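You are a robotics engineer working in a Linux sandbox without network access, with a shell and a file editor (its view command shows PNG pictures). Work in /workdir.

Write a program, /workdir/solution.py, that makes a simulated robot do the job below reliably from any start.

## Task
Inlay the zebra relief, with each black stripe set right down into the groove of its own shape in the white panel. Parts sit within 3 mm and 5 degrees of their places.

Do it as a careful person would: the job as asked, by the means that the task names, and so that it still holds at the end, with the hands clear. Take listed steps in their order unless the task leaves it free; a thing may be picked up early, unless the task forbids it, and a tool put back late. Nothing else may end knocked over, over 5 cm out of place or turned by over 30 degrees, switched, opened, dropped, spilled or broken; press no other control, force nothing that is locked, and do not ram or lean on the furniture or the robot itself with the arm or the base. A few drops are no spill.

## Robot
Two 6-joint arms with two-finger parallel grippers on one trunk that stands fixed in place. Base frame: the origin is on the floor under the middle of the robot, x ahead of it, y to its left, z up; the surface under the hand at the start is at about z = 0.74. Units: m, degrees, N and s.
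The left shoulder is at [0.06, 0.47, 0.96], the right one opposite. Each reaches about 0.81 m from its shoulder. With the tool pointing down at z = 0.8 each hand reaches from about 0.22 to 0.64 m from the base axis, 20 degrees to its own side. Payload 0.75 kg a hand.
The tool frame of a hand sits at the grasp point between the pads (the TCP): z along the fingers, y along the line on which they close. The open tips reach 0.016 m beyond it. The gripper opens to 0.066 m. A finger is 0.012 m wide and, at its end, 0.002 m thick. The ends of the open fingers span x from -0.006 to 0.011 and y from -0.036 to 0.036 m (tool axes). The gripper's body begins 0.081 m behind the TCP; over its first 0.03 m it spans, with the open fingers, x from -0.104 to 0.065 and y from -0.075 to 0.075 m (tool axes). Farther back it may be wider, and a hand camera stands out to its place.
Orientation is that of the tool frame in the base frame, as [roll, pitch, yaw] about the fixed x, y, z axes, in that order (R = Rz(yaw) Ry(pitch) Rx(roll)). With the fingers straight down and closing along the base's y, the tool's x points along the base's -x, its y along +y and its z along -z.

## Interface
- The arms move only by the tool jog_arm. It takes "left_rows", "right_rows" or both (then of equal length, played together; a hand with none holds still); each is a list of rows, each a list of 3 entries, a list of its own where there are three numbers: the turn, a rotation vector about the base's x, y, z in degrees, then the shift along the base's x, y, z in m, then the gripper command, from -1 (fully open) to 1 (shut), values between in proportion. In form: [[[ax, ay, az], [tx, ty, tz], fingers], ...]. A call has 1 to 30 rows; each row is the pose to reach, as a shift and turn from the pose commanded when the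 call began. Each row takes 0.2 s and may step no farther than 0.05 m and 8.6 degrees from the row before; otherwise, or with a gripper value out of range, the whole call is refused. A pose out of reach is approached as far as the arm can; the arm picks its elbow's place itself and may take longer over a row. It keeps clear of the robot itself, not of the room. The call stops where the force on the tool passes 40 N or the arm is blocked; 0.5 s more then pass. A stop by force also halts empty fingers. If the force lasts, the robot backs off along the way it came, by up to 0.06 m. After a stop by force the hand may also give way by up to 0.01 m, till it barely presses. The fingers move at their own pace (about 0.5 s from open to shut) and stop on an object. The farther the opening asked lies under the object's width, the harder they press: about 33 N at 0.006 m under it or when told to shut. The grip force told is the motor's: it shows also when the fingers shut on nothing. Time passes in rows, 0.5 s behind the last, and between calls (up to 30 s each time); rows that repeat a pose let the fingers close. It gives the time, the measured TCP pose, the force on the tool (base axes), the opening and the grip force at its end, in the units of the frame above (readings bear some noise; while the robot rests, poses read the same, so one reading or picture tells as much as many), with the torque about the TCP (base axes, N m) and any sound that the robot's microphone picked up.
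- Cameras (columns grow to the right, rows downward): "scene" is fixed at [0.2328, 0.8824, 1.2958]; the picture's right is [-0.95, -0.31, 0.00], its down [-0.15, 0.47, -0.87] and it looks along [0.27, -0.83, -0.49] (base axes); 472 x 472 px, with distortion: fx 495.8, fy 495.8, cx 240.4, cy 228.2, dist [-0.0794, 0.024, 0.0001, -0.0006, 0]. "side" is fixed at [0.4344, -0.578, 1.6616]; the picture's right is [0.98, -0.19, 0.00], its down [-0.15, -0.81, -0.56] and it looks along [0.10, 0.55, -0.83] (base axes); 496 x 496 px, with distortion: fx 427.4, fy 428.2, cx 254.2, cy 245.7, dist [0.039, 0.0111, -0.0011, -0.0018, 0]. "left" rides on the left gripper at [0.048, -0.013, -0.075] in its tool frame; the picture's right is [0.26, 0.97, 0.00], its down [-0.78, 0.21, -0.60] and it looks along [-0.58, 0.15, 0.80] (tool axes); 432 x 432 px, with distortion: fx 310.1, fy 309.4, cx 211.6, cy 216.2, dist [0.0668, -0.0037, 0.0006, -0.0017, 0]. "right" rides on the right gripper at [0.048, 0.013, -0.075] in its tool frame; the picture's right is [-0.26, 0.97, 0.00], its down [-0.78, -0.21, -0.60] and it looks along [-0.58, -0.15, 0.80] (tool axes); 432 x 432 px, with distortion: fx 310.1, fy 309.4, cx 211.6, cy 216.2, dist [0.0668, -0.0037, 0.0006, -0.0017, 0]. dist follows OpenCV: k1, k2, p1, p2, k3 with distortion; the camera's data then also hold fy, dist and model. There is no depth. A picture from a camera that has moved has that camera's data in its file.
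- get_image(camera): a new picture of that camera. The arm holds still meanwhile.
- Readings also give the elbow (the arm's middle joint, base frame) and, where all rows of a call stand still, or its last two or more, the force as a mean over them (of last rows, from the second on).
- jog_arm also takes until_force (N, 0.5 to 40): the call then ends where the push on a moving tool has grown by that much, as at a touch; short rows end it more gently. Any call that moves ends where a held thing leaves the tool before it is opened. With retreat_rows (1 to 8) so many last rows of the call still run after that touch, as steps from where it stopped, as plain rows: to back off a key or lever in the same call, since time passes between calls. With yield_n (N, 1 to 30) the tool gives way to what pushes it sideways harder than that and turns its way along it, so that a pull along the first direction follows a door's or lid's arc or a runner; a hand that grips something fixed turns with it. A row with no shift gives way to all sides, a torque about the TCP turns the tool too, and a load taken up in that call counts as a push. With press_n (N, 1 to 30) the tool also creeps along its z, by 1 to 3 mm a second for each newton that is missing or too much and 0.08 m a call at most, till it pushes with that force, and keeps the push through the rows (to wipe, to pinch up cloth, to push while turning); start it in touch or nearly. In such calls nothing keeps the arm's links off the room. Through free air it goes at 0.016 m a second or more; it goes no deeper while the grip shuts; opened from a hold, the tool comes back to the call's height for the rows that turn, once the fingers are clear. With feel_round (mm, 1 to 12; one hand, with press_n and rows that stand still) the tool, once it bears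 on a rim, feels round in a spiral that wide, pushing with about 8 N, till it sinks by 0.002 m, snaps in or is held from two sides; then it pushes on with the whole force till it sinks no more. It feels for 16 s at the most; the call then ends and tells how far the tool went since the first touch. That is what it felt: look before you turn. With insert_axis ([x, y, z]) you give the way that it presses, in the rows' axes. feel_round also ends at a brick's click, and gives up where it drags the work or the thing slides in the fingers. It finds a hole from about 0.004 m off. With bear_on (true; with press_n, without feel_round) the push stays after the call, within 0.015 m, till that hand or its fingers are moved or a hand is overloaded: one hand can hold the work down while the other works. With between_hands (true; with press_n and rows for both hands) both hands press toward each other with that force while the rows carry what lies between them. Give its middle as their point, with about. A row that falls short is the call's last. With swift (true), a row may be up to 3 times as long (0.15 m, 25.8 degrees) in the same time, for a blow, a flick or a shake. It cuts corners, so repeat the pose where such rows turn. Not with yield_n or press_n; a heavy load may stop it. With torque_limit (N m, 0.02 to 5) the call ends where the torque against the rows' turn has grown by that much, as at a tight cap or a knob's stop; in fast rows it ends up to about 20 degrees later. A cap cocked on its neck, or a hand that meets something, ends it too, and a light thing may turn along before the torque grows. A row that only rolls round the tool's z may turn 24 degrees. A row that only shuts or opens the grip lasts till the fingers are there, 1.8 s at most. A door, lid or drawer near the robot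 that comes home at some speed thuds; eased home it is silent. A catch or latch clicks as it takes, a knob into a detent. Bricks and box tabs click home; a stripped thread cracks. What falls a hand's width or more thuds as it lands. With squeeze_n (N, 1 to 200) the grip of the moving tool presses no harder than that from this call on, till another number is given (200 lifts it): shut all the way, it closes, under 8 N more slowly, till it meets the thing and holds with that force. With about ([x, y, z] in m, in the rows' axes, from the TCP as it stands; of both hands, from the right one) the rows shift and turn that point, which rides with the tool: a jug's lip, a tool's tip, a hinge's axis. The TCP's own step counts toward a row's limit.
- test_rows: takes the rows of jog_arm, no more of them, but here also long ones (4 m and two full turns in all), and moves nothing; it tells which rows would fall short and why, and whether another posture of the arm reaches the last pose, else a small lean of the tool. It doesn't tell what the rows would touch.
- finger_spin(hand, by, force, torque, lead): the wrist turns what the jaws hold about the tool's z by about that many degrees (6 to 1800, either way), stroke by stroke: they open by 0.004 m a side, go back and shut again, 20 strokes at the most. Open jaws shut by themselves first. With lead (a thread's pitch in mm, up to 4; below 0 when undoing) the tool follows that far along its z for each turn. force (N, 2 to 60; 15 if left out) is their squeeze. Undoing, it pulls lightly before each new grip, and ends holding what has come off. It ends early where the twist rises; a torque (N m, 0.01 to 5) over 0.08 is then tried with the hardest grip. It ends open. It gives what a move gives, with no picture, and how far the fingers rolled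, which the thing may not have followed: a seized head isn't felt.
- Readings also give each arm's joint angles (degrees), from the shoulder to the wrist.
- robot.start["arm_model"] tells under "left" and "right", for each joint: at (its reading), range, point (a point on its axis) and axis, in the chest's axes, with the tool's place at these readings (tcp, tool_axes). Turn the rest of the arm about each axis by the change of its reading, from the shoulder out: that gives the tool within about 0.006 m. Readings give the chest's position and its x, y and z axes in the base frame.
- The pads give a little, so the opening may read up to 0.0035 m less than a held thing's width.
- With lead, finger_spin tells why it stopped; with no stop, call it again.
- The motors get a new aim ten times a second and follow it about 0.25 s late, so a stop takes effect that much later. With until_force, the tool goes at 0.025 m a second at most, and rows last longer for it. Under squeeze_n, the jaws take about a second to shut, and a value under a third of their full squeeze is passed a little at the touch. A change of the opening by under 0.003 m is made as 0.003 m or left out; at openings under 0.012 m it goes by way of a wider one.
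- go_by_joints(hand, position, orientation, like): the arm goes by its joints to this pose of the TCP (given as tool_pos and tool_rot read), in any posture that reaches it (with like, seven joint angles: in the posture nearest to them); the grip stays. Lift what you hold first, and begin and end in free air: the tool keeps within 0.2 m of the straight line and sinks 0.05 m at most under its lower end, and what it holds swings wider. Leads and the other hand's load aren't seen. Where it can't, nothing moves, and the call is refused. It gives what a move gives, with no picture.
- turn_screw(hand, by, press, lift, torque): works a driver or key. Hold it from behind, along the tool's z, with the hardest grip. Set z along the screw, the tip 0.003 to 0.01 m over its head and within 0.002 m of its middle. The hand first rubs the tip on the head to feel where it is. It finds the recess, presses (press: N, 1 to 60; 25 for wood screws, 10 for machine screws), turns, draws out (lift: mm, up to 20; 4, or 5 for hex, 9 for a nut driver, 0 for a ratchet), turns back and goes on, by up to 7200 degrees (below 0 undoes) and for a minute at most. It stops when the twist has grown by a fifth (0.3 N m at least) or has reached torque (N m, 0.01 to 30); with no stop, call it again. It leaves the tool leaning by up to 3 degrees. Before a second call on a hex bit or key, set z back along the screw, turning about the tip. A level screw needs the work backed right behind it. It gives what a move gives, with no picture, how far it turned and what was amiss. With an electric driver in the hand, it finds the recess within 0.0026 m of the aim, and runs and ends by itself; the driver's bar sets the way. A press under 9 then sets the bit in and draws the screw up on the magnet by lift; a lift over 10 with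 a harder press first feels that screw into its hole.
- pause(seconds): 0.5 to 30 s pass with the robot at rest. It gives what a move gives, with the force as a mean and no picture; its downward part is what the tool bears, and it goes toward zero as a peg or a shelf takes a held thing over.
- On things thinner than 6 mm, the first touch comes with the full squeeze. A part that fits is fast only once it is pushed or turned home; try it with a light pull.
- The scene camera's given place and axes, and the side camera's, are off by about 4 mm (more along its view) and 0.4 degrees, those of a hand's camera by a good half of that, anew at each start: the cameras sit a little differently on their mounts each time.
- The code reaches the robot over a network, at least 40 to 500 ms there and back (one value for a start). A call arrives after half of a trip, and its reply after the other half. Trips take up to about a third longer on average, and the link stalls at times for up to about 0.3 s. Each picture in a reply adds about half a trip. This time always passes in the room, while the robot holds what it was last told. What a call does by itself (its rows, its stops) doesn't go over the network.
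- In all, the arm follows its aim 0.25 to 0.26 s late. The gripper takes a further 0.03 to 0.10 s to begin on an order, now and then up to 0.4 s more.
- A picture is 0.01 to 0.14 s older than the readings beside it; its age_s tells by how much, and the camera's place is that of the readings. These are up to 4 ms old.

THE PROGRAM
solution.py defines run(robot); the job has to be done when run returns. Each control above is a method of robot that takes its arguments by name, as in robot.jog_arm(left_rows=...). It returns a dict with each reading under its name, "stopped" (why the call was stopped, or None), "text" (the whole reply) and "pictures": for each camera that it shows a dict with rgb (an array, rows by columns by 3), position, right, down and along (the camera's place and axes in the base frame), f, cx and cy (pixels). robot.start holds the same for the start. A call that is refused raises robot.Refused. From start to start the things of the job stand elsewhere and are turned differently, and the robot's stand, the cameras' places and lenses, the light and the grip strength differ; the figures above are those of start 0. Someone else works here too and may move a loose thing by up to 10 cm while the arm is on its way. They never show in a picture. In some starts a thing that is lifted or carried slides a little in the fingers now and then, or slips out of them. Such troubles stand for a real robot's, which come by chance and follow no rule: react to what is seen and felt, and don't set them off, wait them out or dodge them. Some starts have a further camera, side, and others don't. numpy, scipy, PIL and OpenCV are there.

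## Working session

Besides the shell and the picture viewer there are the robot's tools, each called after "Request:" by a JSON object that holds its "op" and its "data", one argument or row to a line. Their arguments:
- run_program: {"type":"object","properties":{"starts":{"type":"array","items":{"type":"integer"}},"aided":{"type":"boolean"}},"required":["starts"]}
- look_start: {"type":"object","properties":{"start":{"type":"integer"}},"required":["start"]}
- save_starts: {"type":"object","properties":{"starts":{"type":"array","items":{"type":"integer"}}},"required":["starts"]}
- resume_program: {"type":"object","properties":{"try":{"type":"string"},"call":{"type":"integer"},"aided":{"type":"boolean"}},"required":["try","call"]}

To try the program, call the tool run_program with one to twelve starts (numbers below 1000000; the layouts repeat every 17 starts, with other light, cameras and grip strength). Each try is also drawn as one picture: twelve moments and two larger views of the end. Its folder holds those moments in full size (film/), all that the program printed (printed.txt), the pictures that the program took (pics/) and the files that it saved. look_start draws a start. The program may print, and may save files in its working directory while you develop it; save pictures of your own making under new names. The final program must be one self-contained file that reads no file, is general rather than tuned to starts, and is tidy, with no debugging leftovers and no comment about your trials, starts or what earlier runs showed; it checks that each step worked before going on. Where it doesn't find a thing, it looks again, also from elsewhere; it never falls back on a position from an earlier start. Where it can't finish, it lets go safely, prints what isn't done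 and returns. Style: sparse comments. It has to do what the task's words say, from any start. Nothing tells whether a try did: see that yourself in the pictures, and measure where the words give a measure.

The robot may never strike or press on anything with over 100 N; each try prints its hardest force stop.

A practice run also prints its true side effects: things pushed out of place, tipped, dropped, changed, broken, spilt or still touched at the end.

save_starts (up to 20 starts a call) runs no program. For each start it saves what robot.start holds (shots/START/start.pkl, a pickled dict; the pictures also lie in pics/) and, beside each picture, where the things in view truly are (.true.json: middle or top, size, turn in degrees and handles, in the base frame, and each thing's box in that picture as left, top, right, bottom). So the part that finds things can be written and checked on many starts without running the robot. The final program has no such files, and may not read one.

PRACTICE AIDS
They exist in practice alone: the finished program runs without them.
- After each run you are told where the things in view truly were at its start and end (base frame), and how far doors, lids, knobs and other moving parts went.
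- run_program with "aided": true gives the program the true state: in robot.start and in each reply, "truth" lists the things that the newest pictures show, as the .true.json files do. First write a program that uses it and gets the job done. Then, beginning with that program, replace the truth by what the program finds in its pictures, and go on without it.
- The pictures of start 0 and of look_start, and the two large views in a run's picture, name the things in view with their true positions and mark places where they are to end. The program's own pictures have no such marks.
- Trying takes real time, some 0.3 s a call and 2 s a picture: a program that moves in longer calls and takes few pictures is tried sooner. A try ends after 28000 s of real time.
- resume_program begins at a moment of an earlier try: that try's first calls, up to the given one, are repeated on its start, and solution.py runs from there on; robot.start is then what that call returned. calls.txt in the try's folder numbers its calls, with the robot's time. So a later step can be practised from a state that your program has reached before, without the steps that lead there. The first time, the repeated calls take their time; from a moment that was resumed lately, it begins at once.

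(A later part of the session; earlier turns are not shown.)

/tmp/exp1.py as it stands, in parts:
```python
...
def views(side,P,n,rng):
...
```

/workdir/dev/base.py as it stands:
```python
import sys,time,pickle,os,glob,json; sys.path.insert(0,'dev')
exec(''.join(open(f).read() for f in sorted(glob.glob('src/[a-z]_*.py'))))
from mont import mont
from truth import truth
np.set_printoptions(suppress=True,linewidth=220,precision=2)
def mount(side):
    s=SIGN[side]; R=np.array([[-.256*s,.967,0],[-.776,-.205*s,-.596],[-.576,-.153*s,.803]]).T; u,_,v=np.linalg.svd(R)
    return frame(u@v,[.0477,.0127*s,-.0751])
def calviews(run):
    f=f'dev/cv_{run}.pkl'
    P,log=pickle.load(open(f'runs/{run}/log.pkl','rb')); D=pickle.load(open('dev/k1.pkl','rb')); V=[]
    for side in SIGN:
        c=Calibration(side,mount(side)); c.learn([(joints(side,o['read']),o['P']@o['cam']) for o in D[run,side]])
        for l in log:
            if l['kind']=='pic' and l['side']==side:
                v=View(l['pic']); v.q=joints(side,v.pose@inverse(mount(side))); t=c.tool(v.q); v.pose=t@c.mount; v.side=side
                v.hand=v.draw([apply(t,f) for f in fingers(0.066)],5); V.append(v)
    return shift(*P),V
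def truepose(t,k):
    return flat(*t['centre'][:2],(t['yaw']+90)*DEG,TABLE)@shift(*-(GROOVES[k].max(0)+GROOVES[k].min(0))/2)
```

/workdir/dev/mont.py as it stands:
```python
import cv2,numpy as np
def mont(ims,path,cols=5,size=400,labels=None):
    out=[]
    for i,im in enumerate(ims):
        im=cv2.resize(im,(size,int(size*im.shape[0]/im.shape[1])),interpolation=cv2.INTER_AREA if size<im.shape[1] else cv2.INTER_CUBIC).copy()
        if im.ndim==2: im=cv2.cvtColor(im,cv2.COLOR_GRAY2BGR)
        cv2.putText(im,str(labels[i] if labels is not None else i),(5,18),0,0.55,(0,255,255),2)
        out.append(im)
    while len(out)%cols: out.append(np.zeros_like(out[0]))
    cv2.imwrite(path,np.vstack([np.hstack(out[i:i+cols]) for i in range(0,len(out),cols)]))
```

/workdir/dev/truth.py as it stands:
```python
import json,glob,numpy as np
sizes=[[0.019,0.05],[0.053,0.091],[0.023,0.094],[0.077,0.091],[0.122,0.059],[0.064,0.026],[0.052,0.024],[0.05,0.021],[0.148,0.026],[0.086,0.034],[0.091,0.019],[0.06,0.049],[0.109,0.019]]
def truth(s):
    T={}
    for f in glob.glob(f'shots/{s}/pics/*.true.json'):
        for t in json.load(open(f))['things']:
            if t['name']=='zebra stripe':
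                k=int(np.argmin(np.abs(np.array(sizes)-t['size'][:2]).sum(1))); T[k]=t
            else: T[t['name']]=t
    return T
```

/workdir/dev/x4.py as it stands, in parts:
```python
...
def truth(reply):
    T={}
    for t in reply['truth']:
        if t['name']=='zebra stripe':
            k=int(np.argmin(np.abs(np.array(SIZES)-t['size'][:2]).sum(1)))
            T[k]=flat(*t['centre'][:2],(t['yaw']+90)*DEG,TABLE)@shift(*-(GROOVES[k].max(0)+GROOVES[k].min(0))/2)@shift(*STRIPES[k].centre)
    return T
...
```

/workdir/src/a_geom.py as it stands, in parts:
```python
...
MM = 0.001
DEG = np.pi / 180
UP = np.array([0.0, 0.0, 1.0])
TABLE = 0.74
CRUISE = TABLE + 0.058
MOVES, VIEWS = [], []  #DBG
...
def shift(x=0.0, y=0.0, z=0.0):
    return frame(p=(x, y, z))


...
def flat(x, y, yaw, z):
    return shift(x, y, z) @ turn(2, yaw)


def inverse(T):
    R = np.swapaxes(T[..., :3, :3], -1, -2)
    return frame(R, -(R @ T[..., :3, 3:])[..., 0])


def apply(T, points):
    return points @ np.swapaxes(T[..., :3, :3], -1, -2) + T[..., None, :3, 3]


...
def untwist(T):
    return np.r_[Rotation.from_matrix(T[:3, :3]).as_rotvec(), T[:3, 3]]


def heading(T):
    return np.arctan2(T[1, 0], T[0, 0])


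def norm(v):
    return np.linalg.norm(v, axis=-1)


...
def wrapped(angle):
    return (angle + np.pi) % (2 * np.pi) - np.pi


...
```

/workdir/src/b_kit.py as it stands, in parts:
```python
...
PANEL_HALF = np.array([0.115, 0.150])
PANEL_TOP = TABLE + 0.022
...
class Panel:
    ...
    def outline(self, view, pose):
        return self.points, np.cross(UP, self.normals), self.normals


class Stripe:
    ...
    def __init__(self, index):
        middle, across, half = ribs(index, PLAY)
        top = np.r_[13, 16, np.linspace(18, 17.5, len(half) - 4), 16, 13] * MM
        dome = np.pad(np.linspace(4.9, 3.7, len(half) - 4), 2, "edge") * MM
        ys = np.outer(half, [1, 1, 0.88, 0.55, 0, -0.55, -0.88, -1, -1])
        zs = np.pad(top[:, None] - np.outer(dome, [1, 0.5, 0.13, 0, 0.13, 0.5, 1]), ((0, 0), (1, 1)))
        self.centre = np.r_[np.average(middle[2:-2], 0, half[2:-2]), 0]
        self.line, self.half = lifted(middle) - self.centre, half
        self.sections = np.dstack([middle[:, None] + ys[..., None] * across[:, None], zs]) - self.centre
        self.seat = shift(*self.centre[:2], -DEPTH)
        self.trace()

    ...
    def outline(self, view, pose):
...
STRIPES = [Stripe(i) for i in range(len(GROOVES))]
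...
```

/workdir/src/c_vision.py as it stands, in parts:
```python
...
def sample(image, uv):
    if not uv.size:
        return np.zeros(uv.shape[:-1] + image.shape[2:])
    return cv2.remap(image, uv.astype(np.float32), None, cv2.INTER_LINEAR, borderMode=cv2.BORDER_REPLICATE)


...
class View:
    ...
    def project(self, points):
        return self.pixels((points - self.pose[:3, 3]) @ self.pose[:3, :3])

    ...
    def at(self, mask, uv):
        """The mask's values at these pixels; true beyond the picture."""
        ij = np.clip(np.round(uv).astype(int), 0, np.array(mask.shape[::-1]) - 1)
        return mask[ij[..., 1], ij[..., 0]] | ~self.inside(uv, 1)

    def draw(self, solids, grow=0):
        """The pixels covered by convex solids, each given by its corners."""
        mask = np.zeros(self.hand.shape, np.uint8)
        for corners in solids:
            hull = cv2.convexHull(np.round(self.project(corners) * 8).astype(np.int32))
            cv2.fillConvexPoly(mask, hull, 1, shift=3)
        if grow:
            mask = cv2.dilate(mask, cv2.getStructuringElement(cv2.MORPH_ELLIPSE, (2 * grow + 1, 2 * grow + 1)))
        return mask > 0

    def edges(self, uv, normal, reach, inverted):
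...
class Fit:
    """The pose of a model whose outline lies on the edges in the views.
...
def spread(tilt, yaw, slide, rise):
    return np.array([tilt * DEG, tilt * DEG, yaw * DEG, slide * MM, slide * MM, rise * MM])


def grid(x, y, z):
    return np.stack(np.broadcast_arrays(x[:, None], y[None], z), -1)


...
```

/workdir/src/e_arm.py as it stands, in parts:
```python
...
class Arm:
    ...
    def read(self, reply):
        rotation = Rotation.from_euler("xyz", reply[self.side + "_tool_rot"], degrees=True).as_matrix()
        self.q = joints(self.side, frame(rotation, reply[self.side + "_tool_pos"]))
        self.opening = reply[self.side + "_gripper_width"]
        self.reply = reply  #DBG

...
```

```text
left t 934 1.0 0.1 15.4 [ 1.46 -0.61 -5.64] [34.72 33.21 77.01 13.15 72.32 18.46]
left t 960 1.0 0.32 17.9 [-1.29  0.94 -2.1 ] [ 39.65  16.1  119.8    5.19  17.34 -11.96]
left t 1170 1.0 0.38 21.1 [-0.41  1.06  1.57] [ 50.98  29.02  79.42 -23.5   75.53 -42.38]
left t 960 1.0 0.47 23.5 [ 1.38 -0.1  -0.57] [  36.59   32.06   72.14   -7.27   71.57 -103.13]
[-0.62  0.26 -0.48  1.92  3.12 -0.05 -0.35 -0.03  0.02  7.92  4.57 -1.51 -0.03 -0.1   0.    1.47 -0.26 -4.09]
left 26.7 [-0.23 -0.53 -4.27] [ 65.58  19.25  86.69  -7.17 101.14 -10.48]
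left 29.3 [-3.41 -2.49  2.  ] [ 58.1  -28.26 129.77  -8.43  94.94 -17.32]
left 31.6 [ 1.32  3.6  -0.4 ] [ 12.27 -19.22 129.15 -24.21  68.27 -85.58]
left 34.5 [ 2.59  4.07 -0.24] [ 11.47  39.29  44.62 -27.41  97.56 -82.77]
left 36.1 [ 1.74  0.93 -3.73] [ 17.07  45.19  33.46 -22.58 104.45 -78.99]
left 38.0 [  1.49   0.52 -16.9 ] [ 33.51  47.07  35.69 -29.02 111.06 -64.74]
right s 1339 1.0 0.0 45.1 [-2.97  8.98 -1.1 ] [ 55.97  45.65  32.39   1.37 117.41   6.09]
right t 144 1.0 0.02 49.9 [ -1.95  -3.83 -10.12] [ 46.04  55.51  38.01  21.21  91.59 117.76]
right t 839 1.0 0.42 53.5 [ 1.12  0.03 -5.21] [48.34 57.2  31.85 17.5  92.45 38.52]
right t 873 1.0 0.5 56.1 [ 2.16 -2.67 -7.63] [55.88 41.85 74.08 -5.79 41.59 16.31]
right t 1070 1.0 0.5 59.4 [-3.41 -0.23  1.82] [ 60.95  53.15  34.99 -18.01 102.01 -39.12]
right t 672 1.0 0.65 61.7 [0.45 0.67 5.76] [ 49.39  52.7   32.89  -2.71  94.71 -90.02]
[ 0.7  -0.25  0.11 -1.56 -0.83  0.17 -0.24  0.09  0.03 -0.17  2.38  0.5   0.02 -0.24  0.    0.43  1.83 -1.52]
right 64.7 [1.98 0.83 4.8 ] [ 63.54  17.94  86.1   -4.53 105.86 -11.16]
right 67.2 [-1.25 -0.91  2.2 ] [ 53.58 -29.46 129.93  -5.39  98.88 -20.53]
right 69.5 [-1.48 -3.51 -1.72] [  8.21 -19.42 129.2  -20.11  70.62 -88.89]
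right 72.4 [ 0.59  0.95 -1.47] [  9.62  40.69  42.36 -23.75 101.16 -83.88]
right 73.9 [ 1.46 -0.09  4.01] [ 14.73  44.21  33.57 -18.51 107.51 -79.95]
right 75.8 [-1.67  1.69 -4.89] [ 31.69  44.89  36.9  -25.35 114.32 -64.79]

start 16: the program ran to its end; ended at 74 s after 50 calls; force stops 0; side effects: none; picture: runs/012_start16/film.png
truly, at the start (base frame, m): zebra stripe middle [0.651, 0.27, 0.749], turned -5.0 degrees; zebra stripe middle [0.491, 0.279, 0.749], turned 17.0 degrees; zebra stripe middle [0.647, -0.254, 0.749], turned 14.0 degrees; zebra stripe middle [0.677, 0.413, 0.749], turned -42.0 degrees; zebra stripe middle [0.357, -0.236, 0.749], turned -131.0 degrees; zebra stripe middle [0.51, -0.166, 0.749], turned 121.0 degrees; zebra stripe middle [0.596, -0.369, 0.749], turned 141.0 degrees; zebra stripe middle [0.439, 0.275, 0.749], turned 78.0 degrees; zebra stripe middle [0.369, 0.339, 0.749], turned 70.0 degrees; zebra stripe middle [0.558, 0.402, 0.749], turned 65.0 degrees; zebra stripe middle [0.376, -0.064, 0.749], turned -66.0 degrees; zebra stripe middle [0.67, -0.164, 0.749], turned 0.0 degrees; zebra stripe middle [0.455, -0.288, 0.749], turned 94.0 degrees; grooved panel middle [0.542, 0.055, 0.751], turned -90.0 degrees
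truly, at the end (base frame, m): zebra stripe middle [0.651, 0.27, 0.749], turned -5.0 degrees; zebra stripe middle [0.491, 0.279, 0.749], turned 17.0 degrees; zebra stripe middle [0.647, -0.254, 0.749], turned 14.0 degrees; zebra stripe middle [0.677, 0.413, 0.749], turned -42.0 degrees; zebra stripe middle [0.357, -0.236, 0.749], turned -131.0 degrees; zebra stripe middle [0.51, -0.166, 0.749], turned 121.0 degrees; zebra stripe middle [0.596, -0.369, 0.749], turned 141.0 degrees; zebra stripe middle [0.439, 0.275, 0.749], turned 78.0 degrees; zebra stripe middle [0.369, 0.339, 0.749], turned 70.0 degrees; zebra stripe middle [0.558, 0.402, 0.749], turned 65.0 degrees; zebra stripe middle [0.376, -0.064, 0.749], turned -66.0 degrees; zebra stripe middle [0.67, -0.164, 0.749], turned 0.0 degrees; zebra stripe middle [0.455, -0.288, 0.749], turned 94.0 degrees; wide petal ring middle [0.517, -0.495, 0.744], turned -90.0 degrees; calyx middle [0.617, -0.49, 0.744], turned -90.0 degrees; small petal ring middle [0.432, -0.5, 0.744], turned -90.0 degrees
[[ 1.   -0.    0.    0.54]
 [ 0.    1.    0.    0.05]
 [ 0.    0.    1.    0.76]
 [ 0.    0.    0.    1.  ]]
left t 1243 1.0 0.0 6.5 [-0.5   3.23 -3.27] [ 42.89  44.69  34.53  -2.29 115.83  -7.86]
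left t 399 1.0 0.01 11.0 [0.43 0.15 1.92] [ 34.62  56.55  33.13  18.19  96.41 106.56]
left t 971 1.0 0.15 14.5 [ 2.26 -2.29  4.06] [34.94 49.41 45.37 16.14 87.52 22.03]
left t 958 0.99 0.26 17.1 [-0.11  1.98 -3.09] [ 39.68  25.56 103.27   5.25  25.46  -9.81]
left t 1211 1.0 0.26 20.2 [1.23 1.29 0.3 ] [ 49.15  43.4   53.13 -20.76  87.   -48.18]
left t 983 1.0 0.25 22.6 [-1.25 -0.81 -0.53] [  36.44   49.99   38.9    -4.53   87.88 -104.51]
[-0.18 -0.04  0.27 -0.36  1.75  0.61 -0.15 -0.06  0.01  3.63 -3.15  0.02 -0.29 -0.2  -0.   -0.3  -0.58  2.05]
left 25.7 [2.06 0.03 1.71] [ 64.29  17.1   87.31  -5.2  103.12 -11.9 ]
left 27.9 [ 2.3  -0.2   1.73] [ 54.07 -29.22 129.14  -6.94  96.82 -21.3 ]
left 30.2 [-4.12  3.22 -0.81] [  8.63 -20.69 129.16 -21.45  69.03 -90.07]
left 33.1 [ 0.15 -1.89 -1.06] [  9.58  44.4   34.59 -25.77 101.84 -86.91]
left 34.6 [1.33 0.64 2.36] [ 15.37  42.45  36.37 -20.11 103.61 -79.92]
left 36.5 [-0.92 -1.   -0.57] [ 32.38  43.86  37.25 -27.06 112.25 -66.37]
right s 1315 1.0 0.0 43.4 [ 0.65 -4.57 -4.15] [ 49.69  44.94  33.81  -0.4  116.44  -0.38]
right t 139 1.0 0.03 48.0 [-2.56  1.84 -0.75] [ 41.62  56.77  32.8   20.22  94.87 110.81]
right t 903 1.0 0.15 51.5 [ 1.57 -0.6   0.7 ] [42.11 56.66 31.05 17.66 93.05 29.36]
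right t 883 1.0 0.29 54.1 [ 0.62 -1.1  -8.42] [48.66 38.28 80.71 -1.54 35.14  3.29]
right t 1139 1.0 0.29 57.2 [2.33 0.79 9.  ] [ 54.52  52.83  32.95 -18.31  98.92 -49.3 ]
right t 641 1.0 0.37 59.5 [-0.5   1.13 -1.94] [ 43.59  52.51  33.87  -3.03  91.77 -99.99]
[ 0.82  0.39 -0.65 -1.96  1.71  3.82 -0.21 -0.02  0.03  3.25 -1.91  0.16 -0.   -0.19  0.03 -0.81 -0.76  2.47]
right 62.5 [ 0.77 -0.88 -1.43] [ 63.25  17.64  86.86  -3.6  103.45 -15.1 ]
right 64.9 [-0.97 -0.24 -1.1 ] [ 53.37 -29.83 130.32  -4.92  96.42 -24.74]
right 67.2 [-0.95  0.29 -2.63] [  9.95 -19.66 129.12 -19.98  69.19 -90.62]
right 70.2 [-1.11 -2.65 -0.9 ] [  8.41  43.81  35.33 -23.35 102.61 -90.22]
right 71.7 [-0.4  -1.71 -0.35] [ 14.62  42.27  36.88 -17.9  103.53 -82.63]
right 73.5 [ 1.07 -0.48  0.25] [ 31.45  45.75  33.15 -25.83 114.15 -70.7 ]
```

```bash
cd /workdir; cat >> dev/base.py <<'E'
U=np.array([DEG]*3+[MM]*3)
def mk(d):
    v=View.__new__(View); v.__dict__.update(d); v.rgb=v.rgb.astype(np.float32); return v
def load(run):
    L=pickle.load(open(f'runs/{run}/log.pkl','rb')); return L[0],[mk(d) for d in L[1]],*L[2:]
def bgr(v,g=1): return (255*(v.rgb/255)**g).astype(np.uint8)[...,::-1].copy()
def trueplaces(s,P):
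    T=truth(s%17); D=P@inverse(shift(*T['grooved panel']['centre'][:2],PANEL_TOP))
    return {k:D@truepose(T[k],k)@shift(*STRIPES[k].centre) for k in range(13)}
E
python - <<'E'
import sys; sys.path.insert(0,'dev')
from base import *
P,V,_=load('012_start3'); mont([bgr(v) for v in V],'view/t.png',6,300)
E
```

```text
(no output)
```

View /workdir/view/t.png

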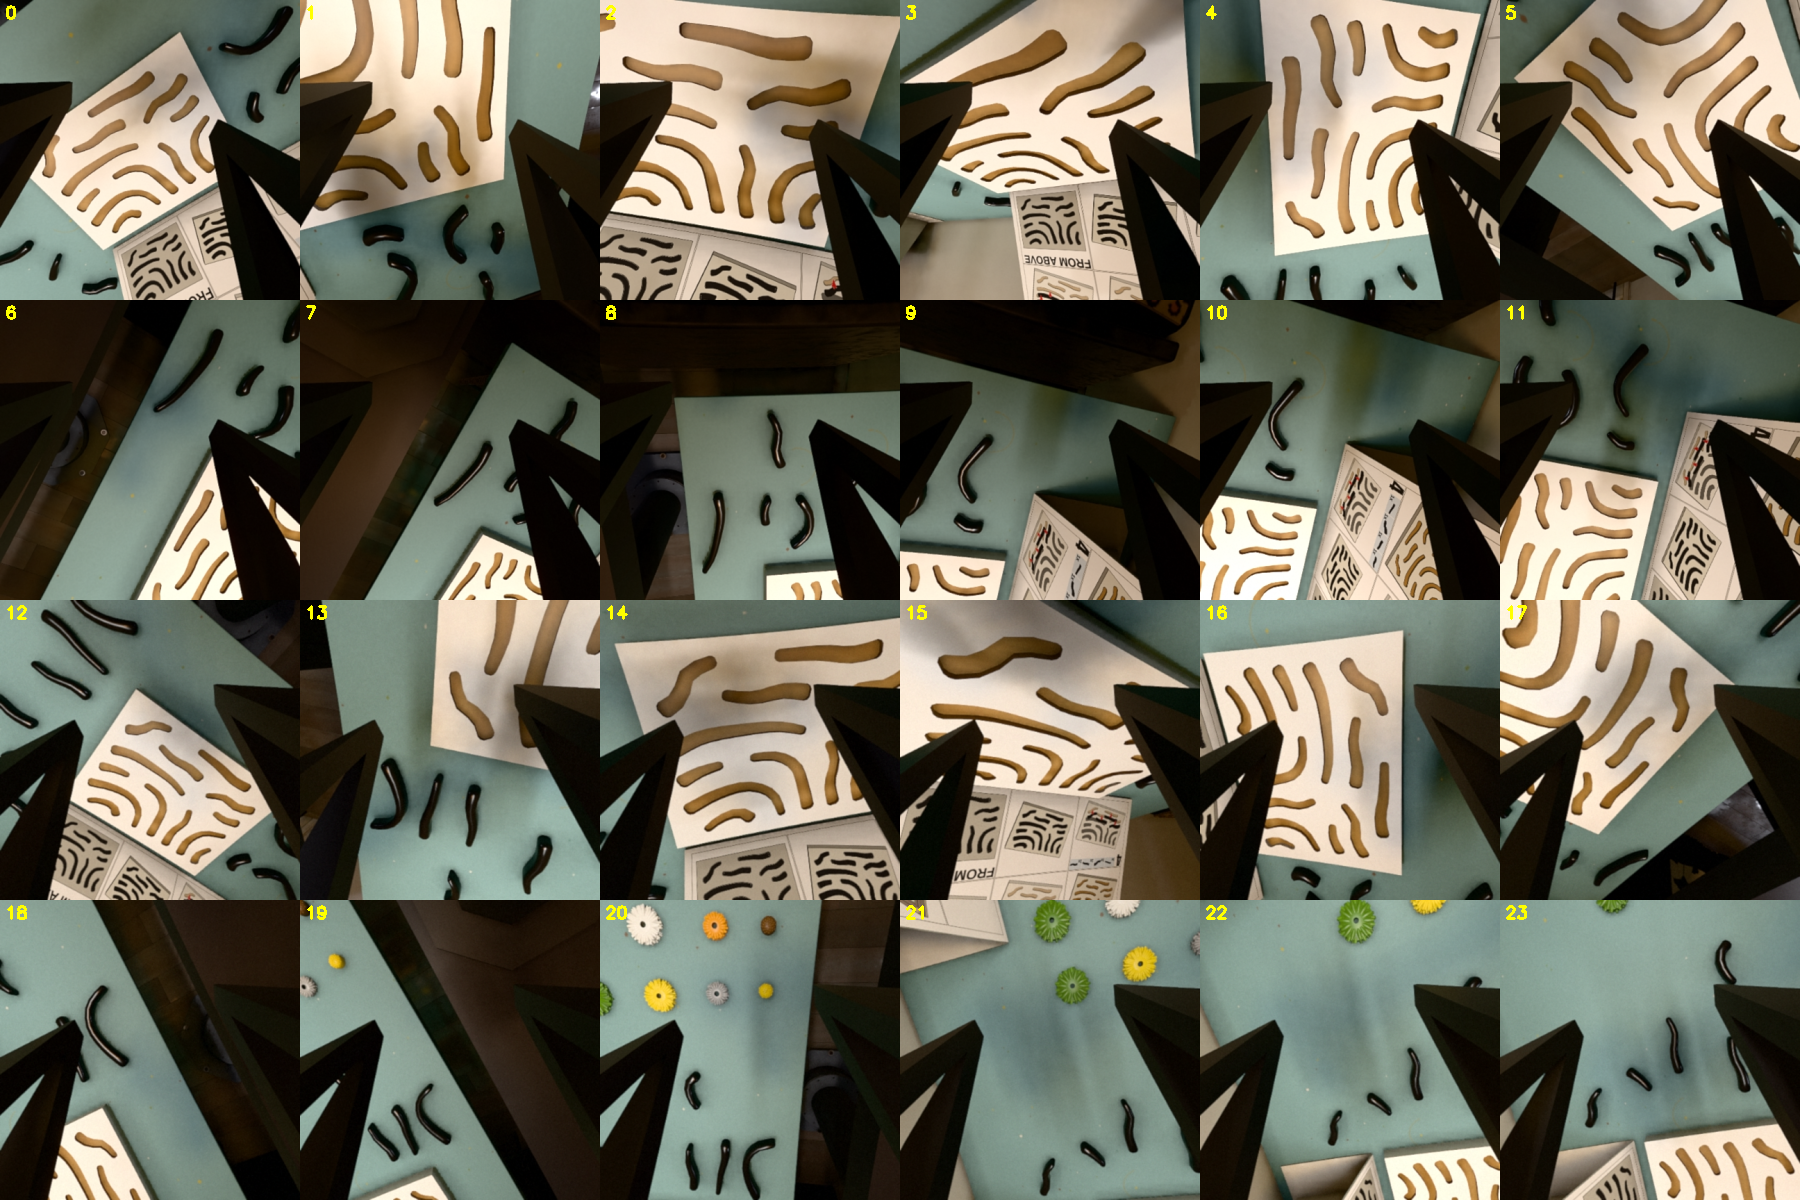

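```bash
cd /workdir; cat >> src/c_vision.py <<'E'


def on_panel(panel, points, margin=0.0):
    return (np.abs(apply(inverse(panel), points)[..., :2]) < PANEL_HALF + margin).all(-1)


def disc(radius):
    return cv2.getStructuringElement(cv2.MORPH_ELLIPSE, (2 * radius + 1, 2 * radius + 1))


class Plan:
    """The views merged into a plan of the table: +1 where something narrow and black lies, -1 where not."""
    CELL = 2.5 * MM

    def __init__(self, views, panel, low, high):
        self.views, self.panel = views, panel
        self.xs, self.ys = (np.arange(a, b, self.CELL) for a, b in zip(low, high))
        self.points = grid(self.xs, self.ys, 0.0)
        self.points[..., 2] = np.where(on_panel(panel, self.points), PANEL_TOP + 6 * MM, TABLE + 9 * MM)
        total, weights = 0.0, 0.02
        for view in views:
            uv = view.project(self.points)
            weight = ~view.at(view.hand, uv) * view.worth(self.points)
            light = np.log(sample(view.rgb[..., :2].max(-1), uv) + 8)
            light = cv2.morphologyEx(light, cv2.MORPH_OPEN, disc(1))
            depth = cv2.morphologyEx(light, cv2.MORPH_BLACKHAT, disc(9))
            total, weights = total + weight * np.clip((depth - 0.65) / 0.3, -1, 1), weights + weight
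        self.black = (total / weights).astype(np.float32)

    def footprint(self, index, pose, shape):
        mask = np.zeros(shape, np.uint8)
        ring = apply(pose, STRIPES[index].ring)[:, 1::-1] / self.CELL
        return cv2.fillPoly(mask, [np.round(ring * 16).astype(np.int32)], 1, shift=4)

    def guesses(self, index, count):
        """The poses at which a stripe's footprint covers the most black."""
        half = int(norm(STRIPES[index].ring).max() / self.CELL) + 4
        found = []
        for yaw in np.arange(0, 360, 6) * DEG:
            inner = self.footprint(index, flat(half * self.CELL, half * self.CELL, yaw, 0), (2 * half + 1,) * 2)
            outer = cv2.dilate(inner, disc(3)) - cv2.dilate(inner, disc(1))
            match = cv2.filter2D(self.black, -1, inner / inner.sum() - outer / outer.sum()) / 2
            for i, j in np.argwhere((match > 0.4) & (match == cv2.dilate(match, disc(4)))):
                found.append((match[i, j], self.points[i, j], yaw))
        kept = []
        for score, point, yaw in sorted(found, key=lambda f: -f[0]):
            if len(kept) < count and all(norm(point - p) > 20 * MM or abs(wrapped(yaw - y)) > 1 for s, p, y in kept):
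                kept.append((score, point, yaw))
        return [(s, flat(*p[:2], yaw, p[2] - 9 * MM)) for s, p, yaw in kept]
E
python - <<'E'
s=open('/workdir/src/c_vision.py').read()
s=s.replace('''    def draw(self, solids''','''    def worth(self, points):
        """How well points are shown: from near and from above."""
        ray = self.pose[:3, 3] - points
        return np.maximum(ray[..., 2], 0) ** 4 / norm(ray) ** 6 / 10

    def draw(self, solids''')
s=s.replace('''        if grow:
            mask = cv2.dilate(mask, cv2.getStructuringElement(cv2.MORPH_ELLIPSE, (2 * grow + 1, 2 * grow + 1)))
        return mask > 0
''','''        return cv2.dilate(mask, disc(grow)) > 0
''')
open('/workdir/src/c_vision.py','w').write(s)
s=open('/workdir/src/b_kit.py').read()
s=s.replace('''        self.seat = shift''','''        self.ring = np.vstack([self.sections[:, 0], self.sections[::-1, -1]])
        self.seat = shift''')
open('/workdir/src/b_kit.py','w').write(s)
s=open('/workdir/src/a_geom.py').read()
s=s.replace('TABLE + 0.058','TABLE + 0.065')
open('/workdir/src/a_geom.py','w').write(s)
E
cat > dev/d1.py <<'E'
from base import *
ims=[]
for s in (0,1,2,3,4,5,8,26,11,12,15,16):
    P,V,_=load(f'012_start{s}'); t=time.time(); pl=Plan(V,P,(.1,-.6),(.85,.65)); t1=time.time()-t
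    im=cv2.cvtColor(((pl.black+1)*127).astype(np.uint8),cv2.COLOR_GRAY2BGR)
    ims.append(im[::-1,::-1].copy())
    X=trueplaces(s,P); o=''
    if s in(3,4):
      for k in range(13):
        G=pl.guesses(k,8); print(k,' '.join(f'{sc:.2f}'+('*' if norm((g-X[k])[:2,3])<.008 and abs(wrapped(heading(g)-heading(X[k])))<.3 else '') for sc,g in G))
    print(t1,time.time()-t)
mont(ims,'view/t.png',3,500)
E
python dev/d1.py
```

```text
0.5725686550140381 0.5748801231384277
0.5655620098114014 0.5680251121520996
0.5774273872375488 0.5795226097106934
0 0.83 0.83 0.77* 0.76 0.75 0.74 0.73 0.72
1 0.79 0.74 0.74* 0.62 0.61 0.59 0.57 0.57
2 0.86 0.83* 0.80 0.76 0.74 0.74 0.73 0.73
3 0.84* 0.63 0.61 0.61 0.60 0.59 0.56 0.56
4 0.83* 0.57 0.56 0.54 0.54 0.53 0.53 0.52
5 0.84* 0.72 0.70 0.70 0.68 0.67 0.67 0.66
6 0.88* 0.86 0.80 0.80 0.79 0.79 0.79 0.78
7 0.90 0.87* 0.79 0.79 0.78 0.78 0.77 0.77
8 0.91* 0.65 0.62 0.59 0.55 0.54 0.54 0.53
9 0.85* 0.78 0.77 0.75 0.75 0.75 0.70 0.70
10 0.79* 0.77 0.76 0.73 0.73 0.72 0.71 0.71
11 0.83* 0.74 0.73 0.72 0.71 0.71 0.71 0.70
12 0.85* 0.77 0.76 0.75 0.74 0.71 0.71 0.71
0.5950608253479004 6.457584381103516
0 0.88* 0.82 0.79 0.73 0.73 0.73 0.72 0.72
1 0.80 0.75* 0.74 0.63 0.61 0.59 0.58 0.57
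2 0.88 0.83 0.81* 0.75 0.75 0.73 0.70 0.69
3 0.85* 0.65 0.62 0.62 0.61 0.58 0.58 0.56
4 0.82* 0.59 0.58 0.57 0.54 0.52 0.50 0.48
5 0.84* 0.74 0.71 0.68 0.67 0.66 0.64 0.63
6 0.86 0.84 0.79 0.79 0.79* 0.77 0.77 0.76
7 0.89 0.85* 0.79 0.78 0.78 0.77 0.75 0.75
8 0.69* 0.67 0.58 0.57 0.55 0.54 0.53 0.53
9 0.89* 0.79 0.77 0.72 0.71 0.69 0.69 0.68
10 0.80* 0.75 0.74 0.73 0.72 0.72 0.72 0.70
11 0.79* 0.75 0.74 0.73 0.73 0.71 0.71 0.70
12 0.88* 0.76 0.75 0.72 0.72 0.71 0.69 0.69
0.59169602394104 5.962888717651367
0.5678772926330566 0.5699214935302734
0.5818874835968018 0.5848278999328613
0.5962071418762207 0.598536491394043
0.5827450752258301 0.5852234363555908
0.5970048904418945 0.599560022354126
0.5717675685882568 0.574385404586792
0.5902080535888672 0.5925581455230713
```

View /workdir/view/t.png

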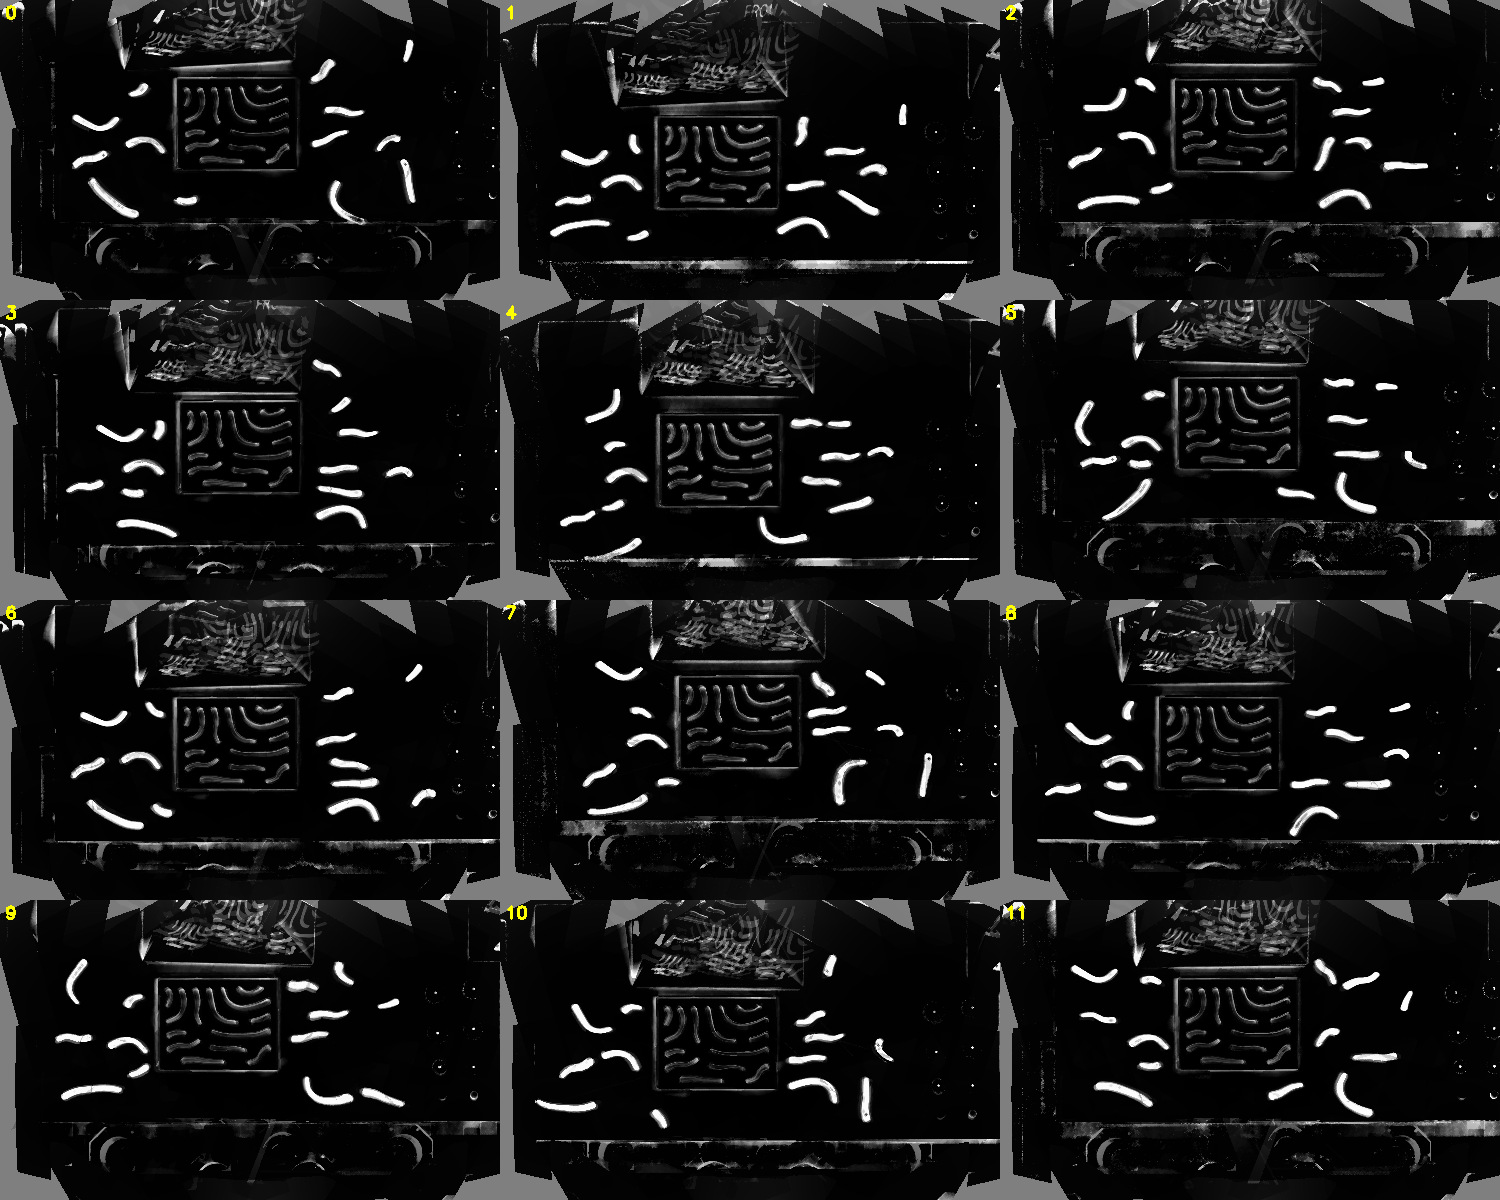

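```bash
cd /workdir; cat >> src/c_vision.py <<'E'


def fit_stripe(index, views, guess, leeway=spread(0.3, 8, 6, 0.5)):
    """A stripe's pose near a guess, from the few views that show it best."""
    points = apply(guess, STRIPES[index].line + 9 * MM * UP)
    worth = [(~view.at(view.hand, view.project(points))).mean() ** 3 * view.worth(guess[:3, 3]) for view in views]
    best = [views[i] for i in np.argsort(worth)[::-1][:3] if worth[i] >= 0.2 * max(worth)]
    return Fit(STRIPES[index], best, guess, leeway, np.array([5, 3.5, 2.5, 1.5, 1, 0.7]) * MM)
E
cat > dev/d2.py <<'E'
from base import *
for s in map(int,sys.argv[1:]):
    P,V,_=load(f'012_start{s}'); t=time.time(); pl=Plan(V,P,(.1,-.6),(.85,.65))
    X=trueplaces(s,P); o=''
    for k in range(13):
        F=[(sc,fit_stripe(k,V,g)) for sc,g in pl.guesses(k,8)]
        q=lambda f:np.exp(-.5*(f.misses/.6)**2).mean()
        F.sort(key=lambda f:-q(f[1]))
        ok=lambda g:norm((g-X[k])[:2,3])<.008 and abs(wrapped(heading(g)-heading(X[k])))<.3
        print(s,k,' | '.join(f'{sc:.2f} {f.share:.2f} {q(f):.2f}'+('*' if ok(f.pose) else ' ') for sc,f in F[:3]),untwist(inverse(X[k])@F[0][1].pose)[2:]/U[2:])
    print(time.time()-t)
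E
python dev/d2.py 4 15 & python dev/d2.py 0 12 > /tmp/o2; wait; cat /tmp/o2
```

```text
4 0 0.88 1.00 0.91* | 0.82 0.72 0.59  | 0.72 0.61 0.53  [ 0.43 -0.02  0.31 -0.13]
4 1 0.75 0.91 0.76* | 0.80 0.70 0.55  | 0.74 0.59 0.45  [0.23 0.05 0.24 0.47]
4 2 0.81 0.97 0.84* | 0.88 0.79 0.63  | 0.75 0.70 0.60  [ 0.47 -0.09  0.1  -0.24]
4 3 0.85 0.88 0.80* | 0.62 0.46 0.36  | 0.65 0.43 0.33  [ 0.03  0.06  1.19 -0.01]
4 4 0.82 0.94 0.81* | 0.48 0.58 0.46  | 0.59 0.55 0.43  [-0.24  0.31 -1.14 -0.19]
4 5 0.84 0.99 0.84* | 0.71 0.71 0.60  | 0.74 0.67 0.57  [ 0.62 -0.32  0.06 -0.17]
4 6 0.79 1.00 0.85* | 0.76 0.78 0.65  | 0.84 0.78 0.62  [-0.03  0.73 -0.1  -0.18]
4 7 0.85 0.96 0.74* | 0.78 0.89 0.68  | 0.89 0.79 0.64  [-0.83  0.78 -0.05  0.26]
4 8 0.69 0.92 0.81* | 0.58 0.48 0.39  | 0.67 0.47 0.39  [-0.33 -0.25  0.34  0.69]
4 9 0.89 0.93 0.81* | 0.77 0.82 0.64  | 0.72 0.60 0.50  [ 0.35 -0.29  0.3   0.69]
4 10 0.80 0.99 0.89* | 0.74 0.56 0.45  | 0.75 0.53 0.44  [-0.28  0.06  0.15 -0.08]
4 11 0.79 0.97 0.81* | 0.70 0.57 0.45  | 0.71 0.59 0.45  [-0.25 -0.28  0.69 -0.06]
4 12 0.88 0.98 0.83* | 0.72 0.71 0.58  | 0.76 0.66 0.55  [ 0.17  0.62  1.01 -0.59]
8.899778842926025
15 0 0.87 0.99 0.88* | 0.71 0.81 0.65  | 0.76 0.78 0.61  [ 0.02  0.41  0.29 -0.21]
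15 1 0.85 0.99 0.91* | 0.76 0.77 0.57  | 0.57 0.52 0.42  [-0.16  0.06  0.08  0.2 ]
15 2 0.81 0.92 0.79* | 0.83 0.77 0.61  | 0.72 0.59 0.47  [ 0.59  0.34 -1.02 -0.01]
15 3 0.88 0.98 0.86* | 0.68 0.47 0.39  | 0.59 0.46 0.37  [-0.22 -0.28  0.06  0.04]
15 4 0.84 0.98 0.87* | 0.63 0.61 0.52  | 0.58 0.55 0.46  [-0.05  0.24  0.55  0.2 ]
15 5 0.76 1.00 0.96* | 0.70 0.65 0.52  | 0.68 0.61 0.50  [-0.29 -0.17  0.5  -0.03]
15 6 0.76 0.78 0.62  | 0.80 0.78 0.62  | 0.78 0.67 0.55  [-123.78 -112.98 -557.02    0.05]
15 7 0.77 0.92 0.78* | 0.79 0.72 0.62  | 0.78 0.73 0.59  [ 0.   -0.44  0.65  0.12]
15 8 0.82 0.98 0.79* | 0.59 0.49 0.41  | 0.60 0.40 0.33  [0.29 0.77 0.46 0.99]
15 9 0.82 0.91 0.80* | 0.76 0.74 0.57  | 0.75 0.62 0.48  [-0.19 -0.29  0.42  0.44]
15 10 0.83 0.95 0.86* | 0.72 0.54 0.43  | 0.77 0.49 0.40  [ 0.41 -0.16  0.25 -0.23]
15 11 0.85 0.96 0.81* | 0.69 0.58 0.47  | 0.73 0.53 0.44  [0.22 0.53 0.02 0.1 ]
15 12 0.74 0.85 0.75* | 0.75 0.63 0.51  | 0.73 0.63 0.50  [ 0.13 -0.91 -0.08  0.13]
8.713127136230469
0 0 0.83 0.83 0.72* | 0.81 0.73 0.61  | 0.74 0.68 0.53  [-0.1  -0.61 -0.79  0.09]
0 1 0.75 0.96 0.82* | 0.74 0.75 0.61  | 0.71 0.58 0.47  [ 0.04  0.06 -0.27  0.06]
0 2 0.83 1.00 0.94* | 0.70 0.66 0.58  | 0.81 0.75 0.56  [-0.41  0.43 -1.01 -0.35]
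0 3 0.83 0.94 0.80* | 0.63 0.43 0.36  | 0.58 0.46 0.36  [ 0.22 -0.54  0.84  0.19]
0 4 0.67 0.97 0.86* | 0.55 0.52 0.40  | 0.53 0.44 0.35  [ 0.27  0.06 -0.45 -0.76]
0 5 0.75 0.95 0.89* | 0.66 0.65 0.55  | 0.69 0.54 0.45  [-0.02  0.11  0.4  -0.05]
0 6 0.90 1.00 0.88* | 0.78 0.77 0.62  | 0.80 0.73 0.59  [ 0.33  0.59 -1.73  0.12]
0 7 0.81 0.94 0.74* | 0.89 0.86 0.71  | 0.76 0.72 0.63  [-0.4   0.15 -0.28 -0.09]
0 8 0.62 0.53 0.44  | 0.65 0.44 0.35* | 0.53 0.43 0.33  [ 134.86  496.98 -540.02   -0.27]
0 9 0.82 0.92 0.80* | 0.79 0.88 0.73  | 0.75 0.65 0.53  [-0.05  0.24 -0.36  0.15]
0 10 0.84 0.98 0.87* | 0.69 0.57 0.45  | 0.70 0.55 0.44  [-0.12  0.01  0.01  0.29]
0 11 0.72 1.00 0.88* | 0.71 0.58 0.49  | 0.74 0.52 0.41  [ 0.27  1.06  0.45 -0.16]
0 12 0.76 1.00 0.94* | 0.71 0.68 0.60  | 0.69 0.55 0.47  [-0.35  0.22 -0.09 -0.55]
9.109318971633911
12 0 0.82 0.96 0.87* | 0.78 0.68 0.56  | 0.74 0.67 0.55  [ 0.47  0.43 -0.27  0.22]
12 1 0.86 0.97 0.87* | 0.81 0.80 0.64  | 0.63 0.49 0.38  [ 0.56  0.43 -0.44  0.03]
12 2 0.82 0.79 0.59* | 0.72 0.67 0.55  | 0.70 0.67 0.51  [ 0.13  2.78 -1.78 -0.16]
12 3 0.84 0.93 0.85* | 0.60 0.40 0.35  | 0.64 0.41 0.33  [-0.38  0.21  0.51  0.18]
12 4 0.84 0.98 0.84* | 0.53 0.54 0.45  | 0.63 0.54 0.40  [-0.31  0.4  -0.56  0.83]
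12 5 0.85 0.93 0.78* | 0.68 0.62 0.50  | 0.71 0.54 0.46  [-0.38 -0.68  3.09  0.15]
12 6 0.81 0.81 0.63  | 0.88 0.87 0.61* | 0.77 0.70 0.58  [   7.64 -153.78  628.42    0.06]
12 7 0.80 0.95 0.83* | 0.80 0.79 0.68  | 0.76 0.73 0.64  [ 0.06 -0.17 -0.15  0.29]
12 8 0.85 0.99 0.91* | 0.63 0.52 0.41  | 0.57 0.39 0.31  [-0.13  0.54  0.41  0.  ]
12 9 0.81 0.93 0.85* | 0.78 0.69 0.52  | 0.69 0.63 0.52  [ 0.01  0.36  0.27 -0.11]
12 10 0.81 0.85 0.67* | 0.74 0.66 0.51  | 0.79 0.60 0.50  [ 0.24  0.67  0.06 -0.31]
12 11 0.70 0.81 0.67* | 0.69 0.59 0.46  | 0.68 0.53 0.43  [-0.04 -0.34 -2.49 -0.07]
12 12 0.80 0.93 0.82* | 0.72 0.79 0.62  | 0.73 0.62 0.50  [ 0.28  1.19 -0.39  0.67]
9.218940734863281
```

```bash
cd /workdir; cat >> dev/base.py <<'E'
def overlay(v,poses,Z=3,size=130,centre=None,g=.7):
    im=cv2.resize(bgr(v,g),None,fx=Z,fy=Z,interpolation=cv2.INTER_CUBIC)
    for (m,T),col in zip(poses,[(0,0,255),(0,255,0),(255,0,255),(0,255,255)]*5):
        for q in v.project(apply(T,m.outline(v,T)[0])): cv2.circle(im,tuple(np.round((q+.5)*Z-.5).astype(int)),1,col,-1)
    if size is None: return im
    c=v.project(poses[0][1][:3,3] if centre is None else centre); c=np.clip(c-size/2,0,432-size).astype(int)
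    return im[int(c[1]*Z):int((c[1]+size)*Z),int(c[0]*Z):int((c[0]+size)*Z)]
E
cat > dev/d3.py <<'E'
from base import *
ims=[];L=[]
for s,k in((0,8),(15,6),(12,2),(12,6),(4,7),(12,11)):
    P,V,_=load(f'012_start{s}'); X=trueplaces(s,P); guess=X[k]
    points = apply(guess, STRIPES[k].line + 9 * MM * UP)
    worth = [(~view.at(view.hand, view.project(points))).mean() ** 3 * view.worth(guess[:3, 3]) for view in V]
    for i in np.argsort(worth)[::-1][:4]:
        f=fit_stripe(k,[V[i]],guess); q=np.exp(-.5*(f.misses/.6)**2).mean()
        print(s,k,i,round(worth[i],2),f.count,round(f.share,2),round(q,2),untwist(inverse(X[k])@f.pose)/U)
        ims.append(overlay(V[i],[(STRIPES[k],f.pose)],size=150 if k==8 else 100)); L.append(f'{s} {k} v{i}')
mont(ims,'view/t.png',8,230,L)
E
python dev/d3.py
```

```text
0 8 8 0.46 132 0.82 0.72 [ 0.05 -0.05  0.05 -0.89 -0.93 -0.16]
0 8 6 0.12 135 0.99 0.91 [ 0.01  0.01  0.35 -0.11  0.79 -0.04]
0 8 11 0.1 95 1.0 0.91 [-0.    0.07  0.08 -0.43  0.13 -0.05]
0 8 7 0.06 64 0.91 0.7 [ 0.01 -0.02 -0.49 -0.3   0.35 -0.03]
15 6 23 0.35 67 1.0 0.97 [-0.01  0.01 -0.   -0.73  1.05 -0.01]
15 6 22 0.22 71 1.0 0.88 [-0.    0.02  0.29 -2.3   0.56 -0.04]
15 6 21 0.15 71 1.0 0.92 [ 0.    0.01  0.18 -2.5   0.73 -0.03]
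15 6 0 0.01 37 1.0 0.92 [-0.   -0.    0.48 -0.03  1.44  0.01]
12 2 23 0.56 114 1.0 0.96 [ 0.   -0.03  0.17  1.71 -0.77  0.06]
12 2 22 0.24 124 0.98 0.92 [-0.   -0.    0.08  2.7  -1.77  0.02]
12 2 21 0.15 119 0.97 0.9 [-0.02 -0.02  0.07  3.99 -2.69  0.06]
12 2 0 0.08 112 1.0 0.95 [-0.03 -0.01  0.29 -0.61  0.11 -0.03]
12 6 23 0.69 75 1.0 0.98 [ 0.   -0.01 -0.23  1.41  0.49  0.  ]
12 6 22 0.66 75 1.0 0.99 [ 0.   -0.01 -0.3   2.24  1.36 -0.01]
12 6 21 0.46 71 1.0 0.98 [-0.    0.   -0.2   3.1   2.27  0.  ]
12 6 20 0.0 0 0.0 nan [0. 0. 0. 0. 0. 0.]
4 7 8 0.53 76 1.0 0.94 [ 0.   -0.   -0.14  1.4  -0.33 -0.01]
4 7 6 0.29 69 1.0 0.95 [ 0.    0.01 -0.21  0.24  0.16 -0.02]
4 7 1 0.08 68 0.99 0.87 [ 0.01  0.01 -0.5   0.6  -0.5   0.03]
4 7 17 0.02 71 0.95 0.81 [ 0.01  0.01 -1.29  0.18 -0.08 -0.03]
12 11 23 0.31 94 1.0 0.96 [ 0.    0.01 -0.02 -0.28 -2.26 -0.02]
12 11 16 0.21 59 1.0 0.88 [ 0.    0.01  0.44 -0.41 -0.12 -0.01]
12 11 22 0.13 100 0.96 0.9 [ 0.02  0.02 -0.37 -0.3  -3.63  0.  ]
12 11 0 0.1 90 1.0 0.88 [-0.02  0.01  0.49 -0.89  0.1  -0.03]/workdir/dev/d3.py:8: RuntimeWarning: Mean of empty slice.
  f=fit_stripe(k,[V[i]],guess); q=np.exp(-.5*(f.misses/.6)**2).mean()
numpy/_core/_methods.py:144: RuntimeWarning: invalid value encountered in scalar divide
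  ret = ret.dtype.type(ret / rcount)
```

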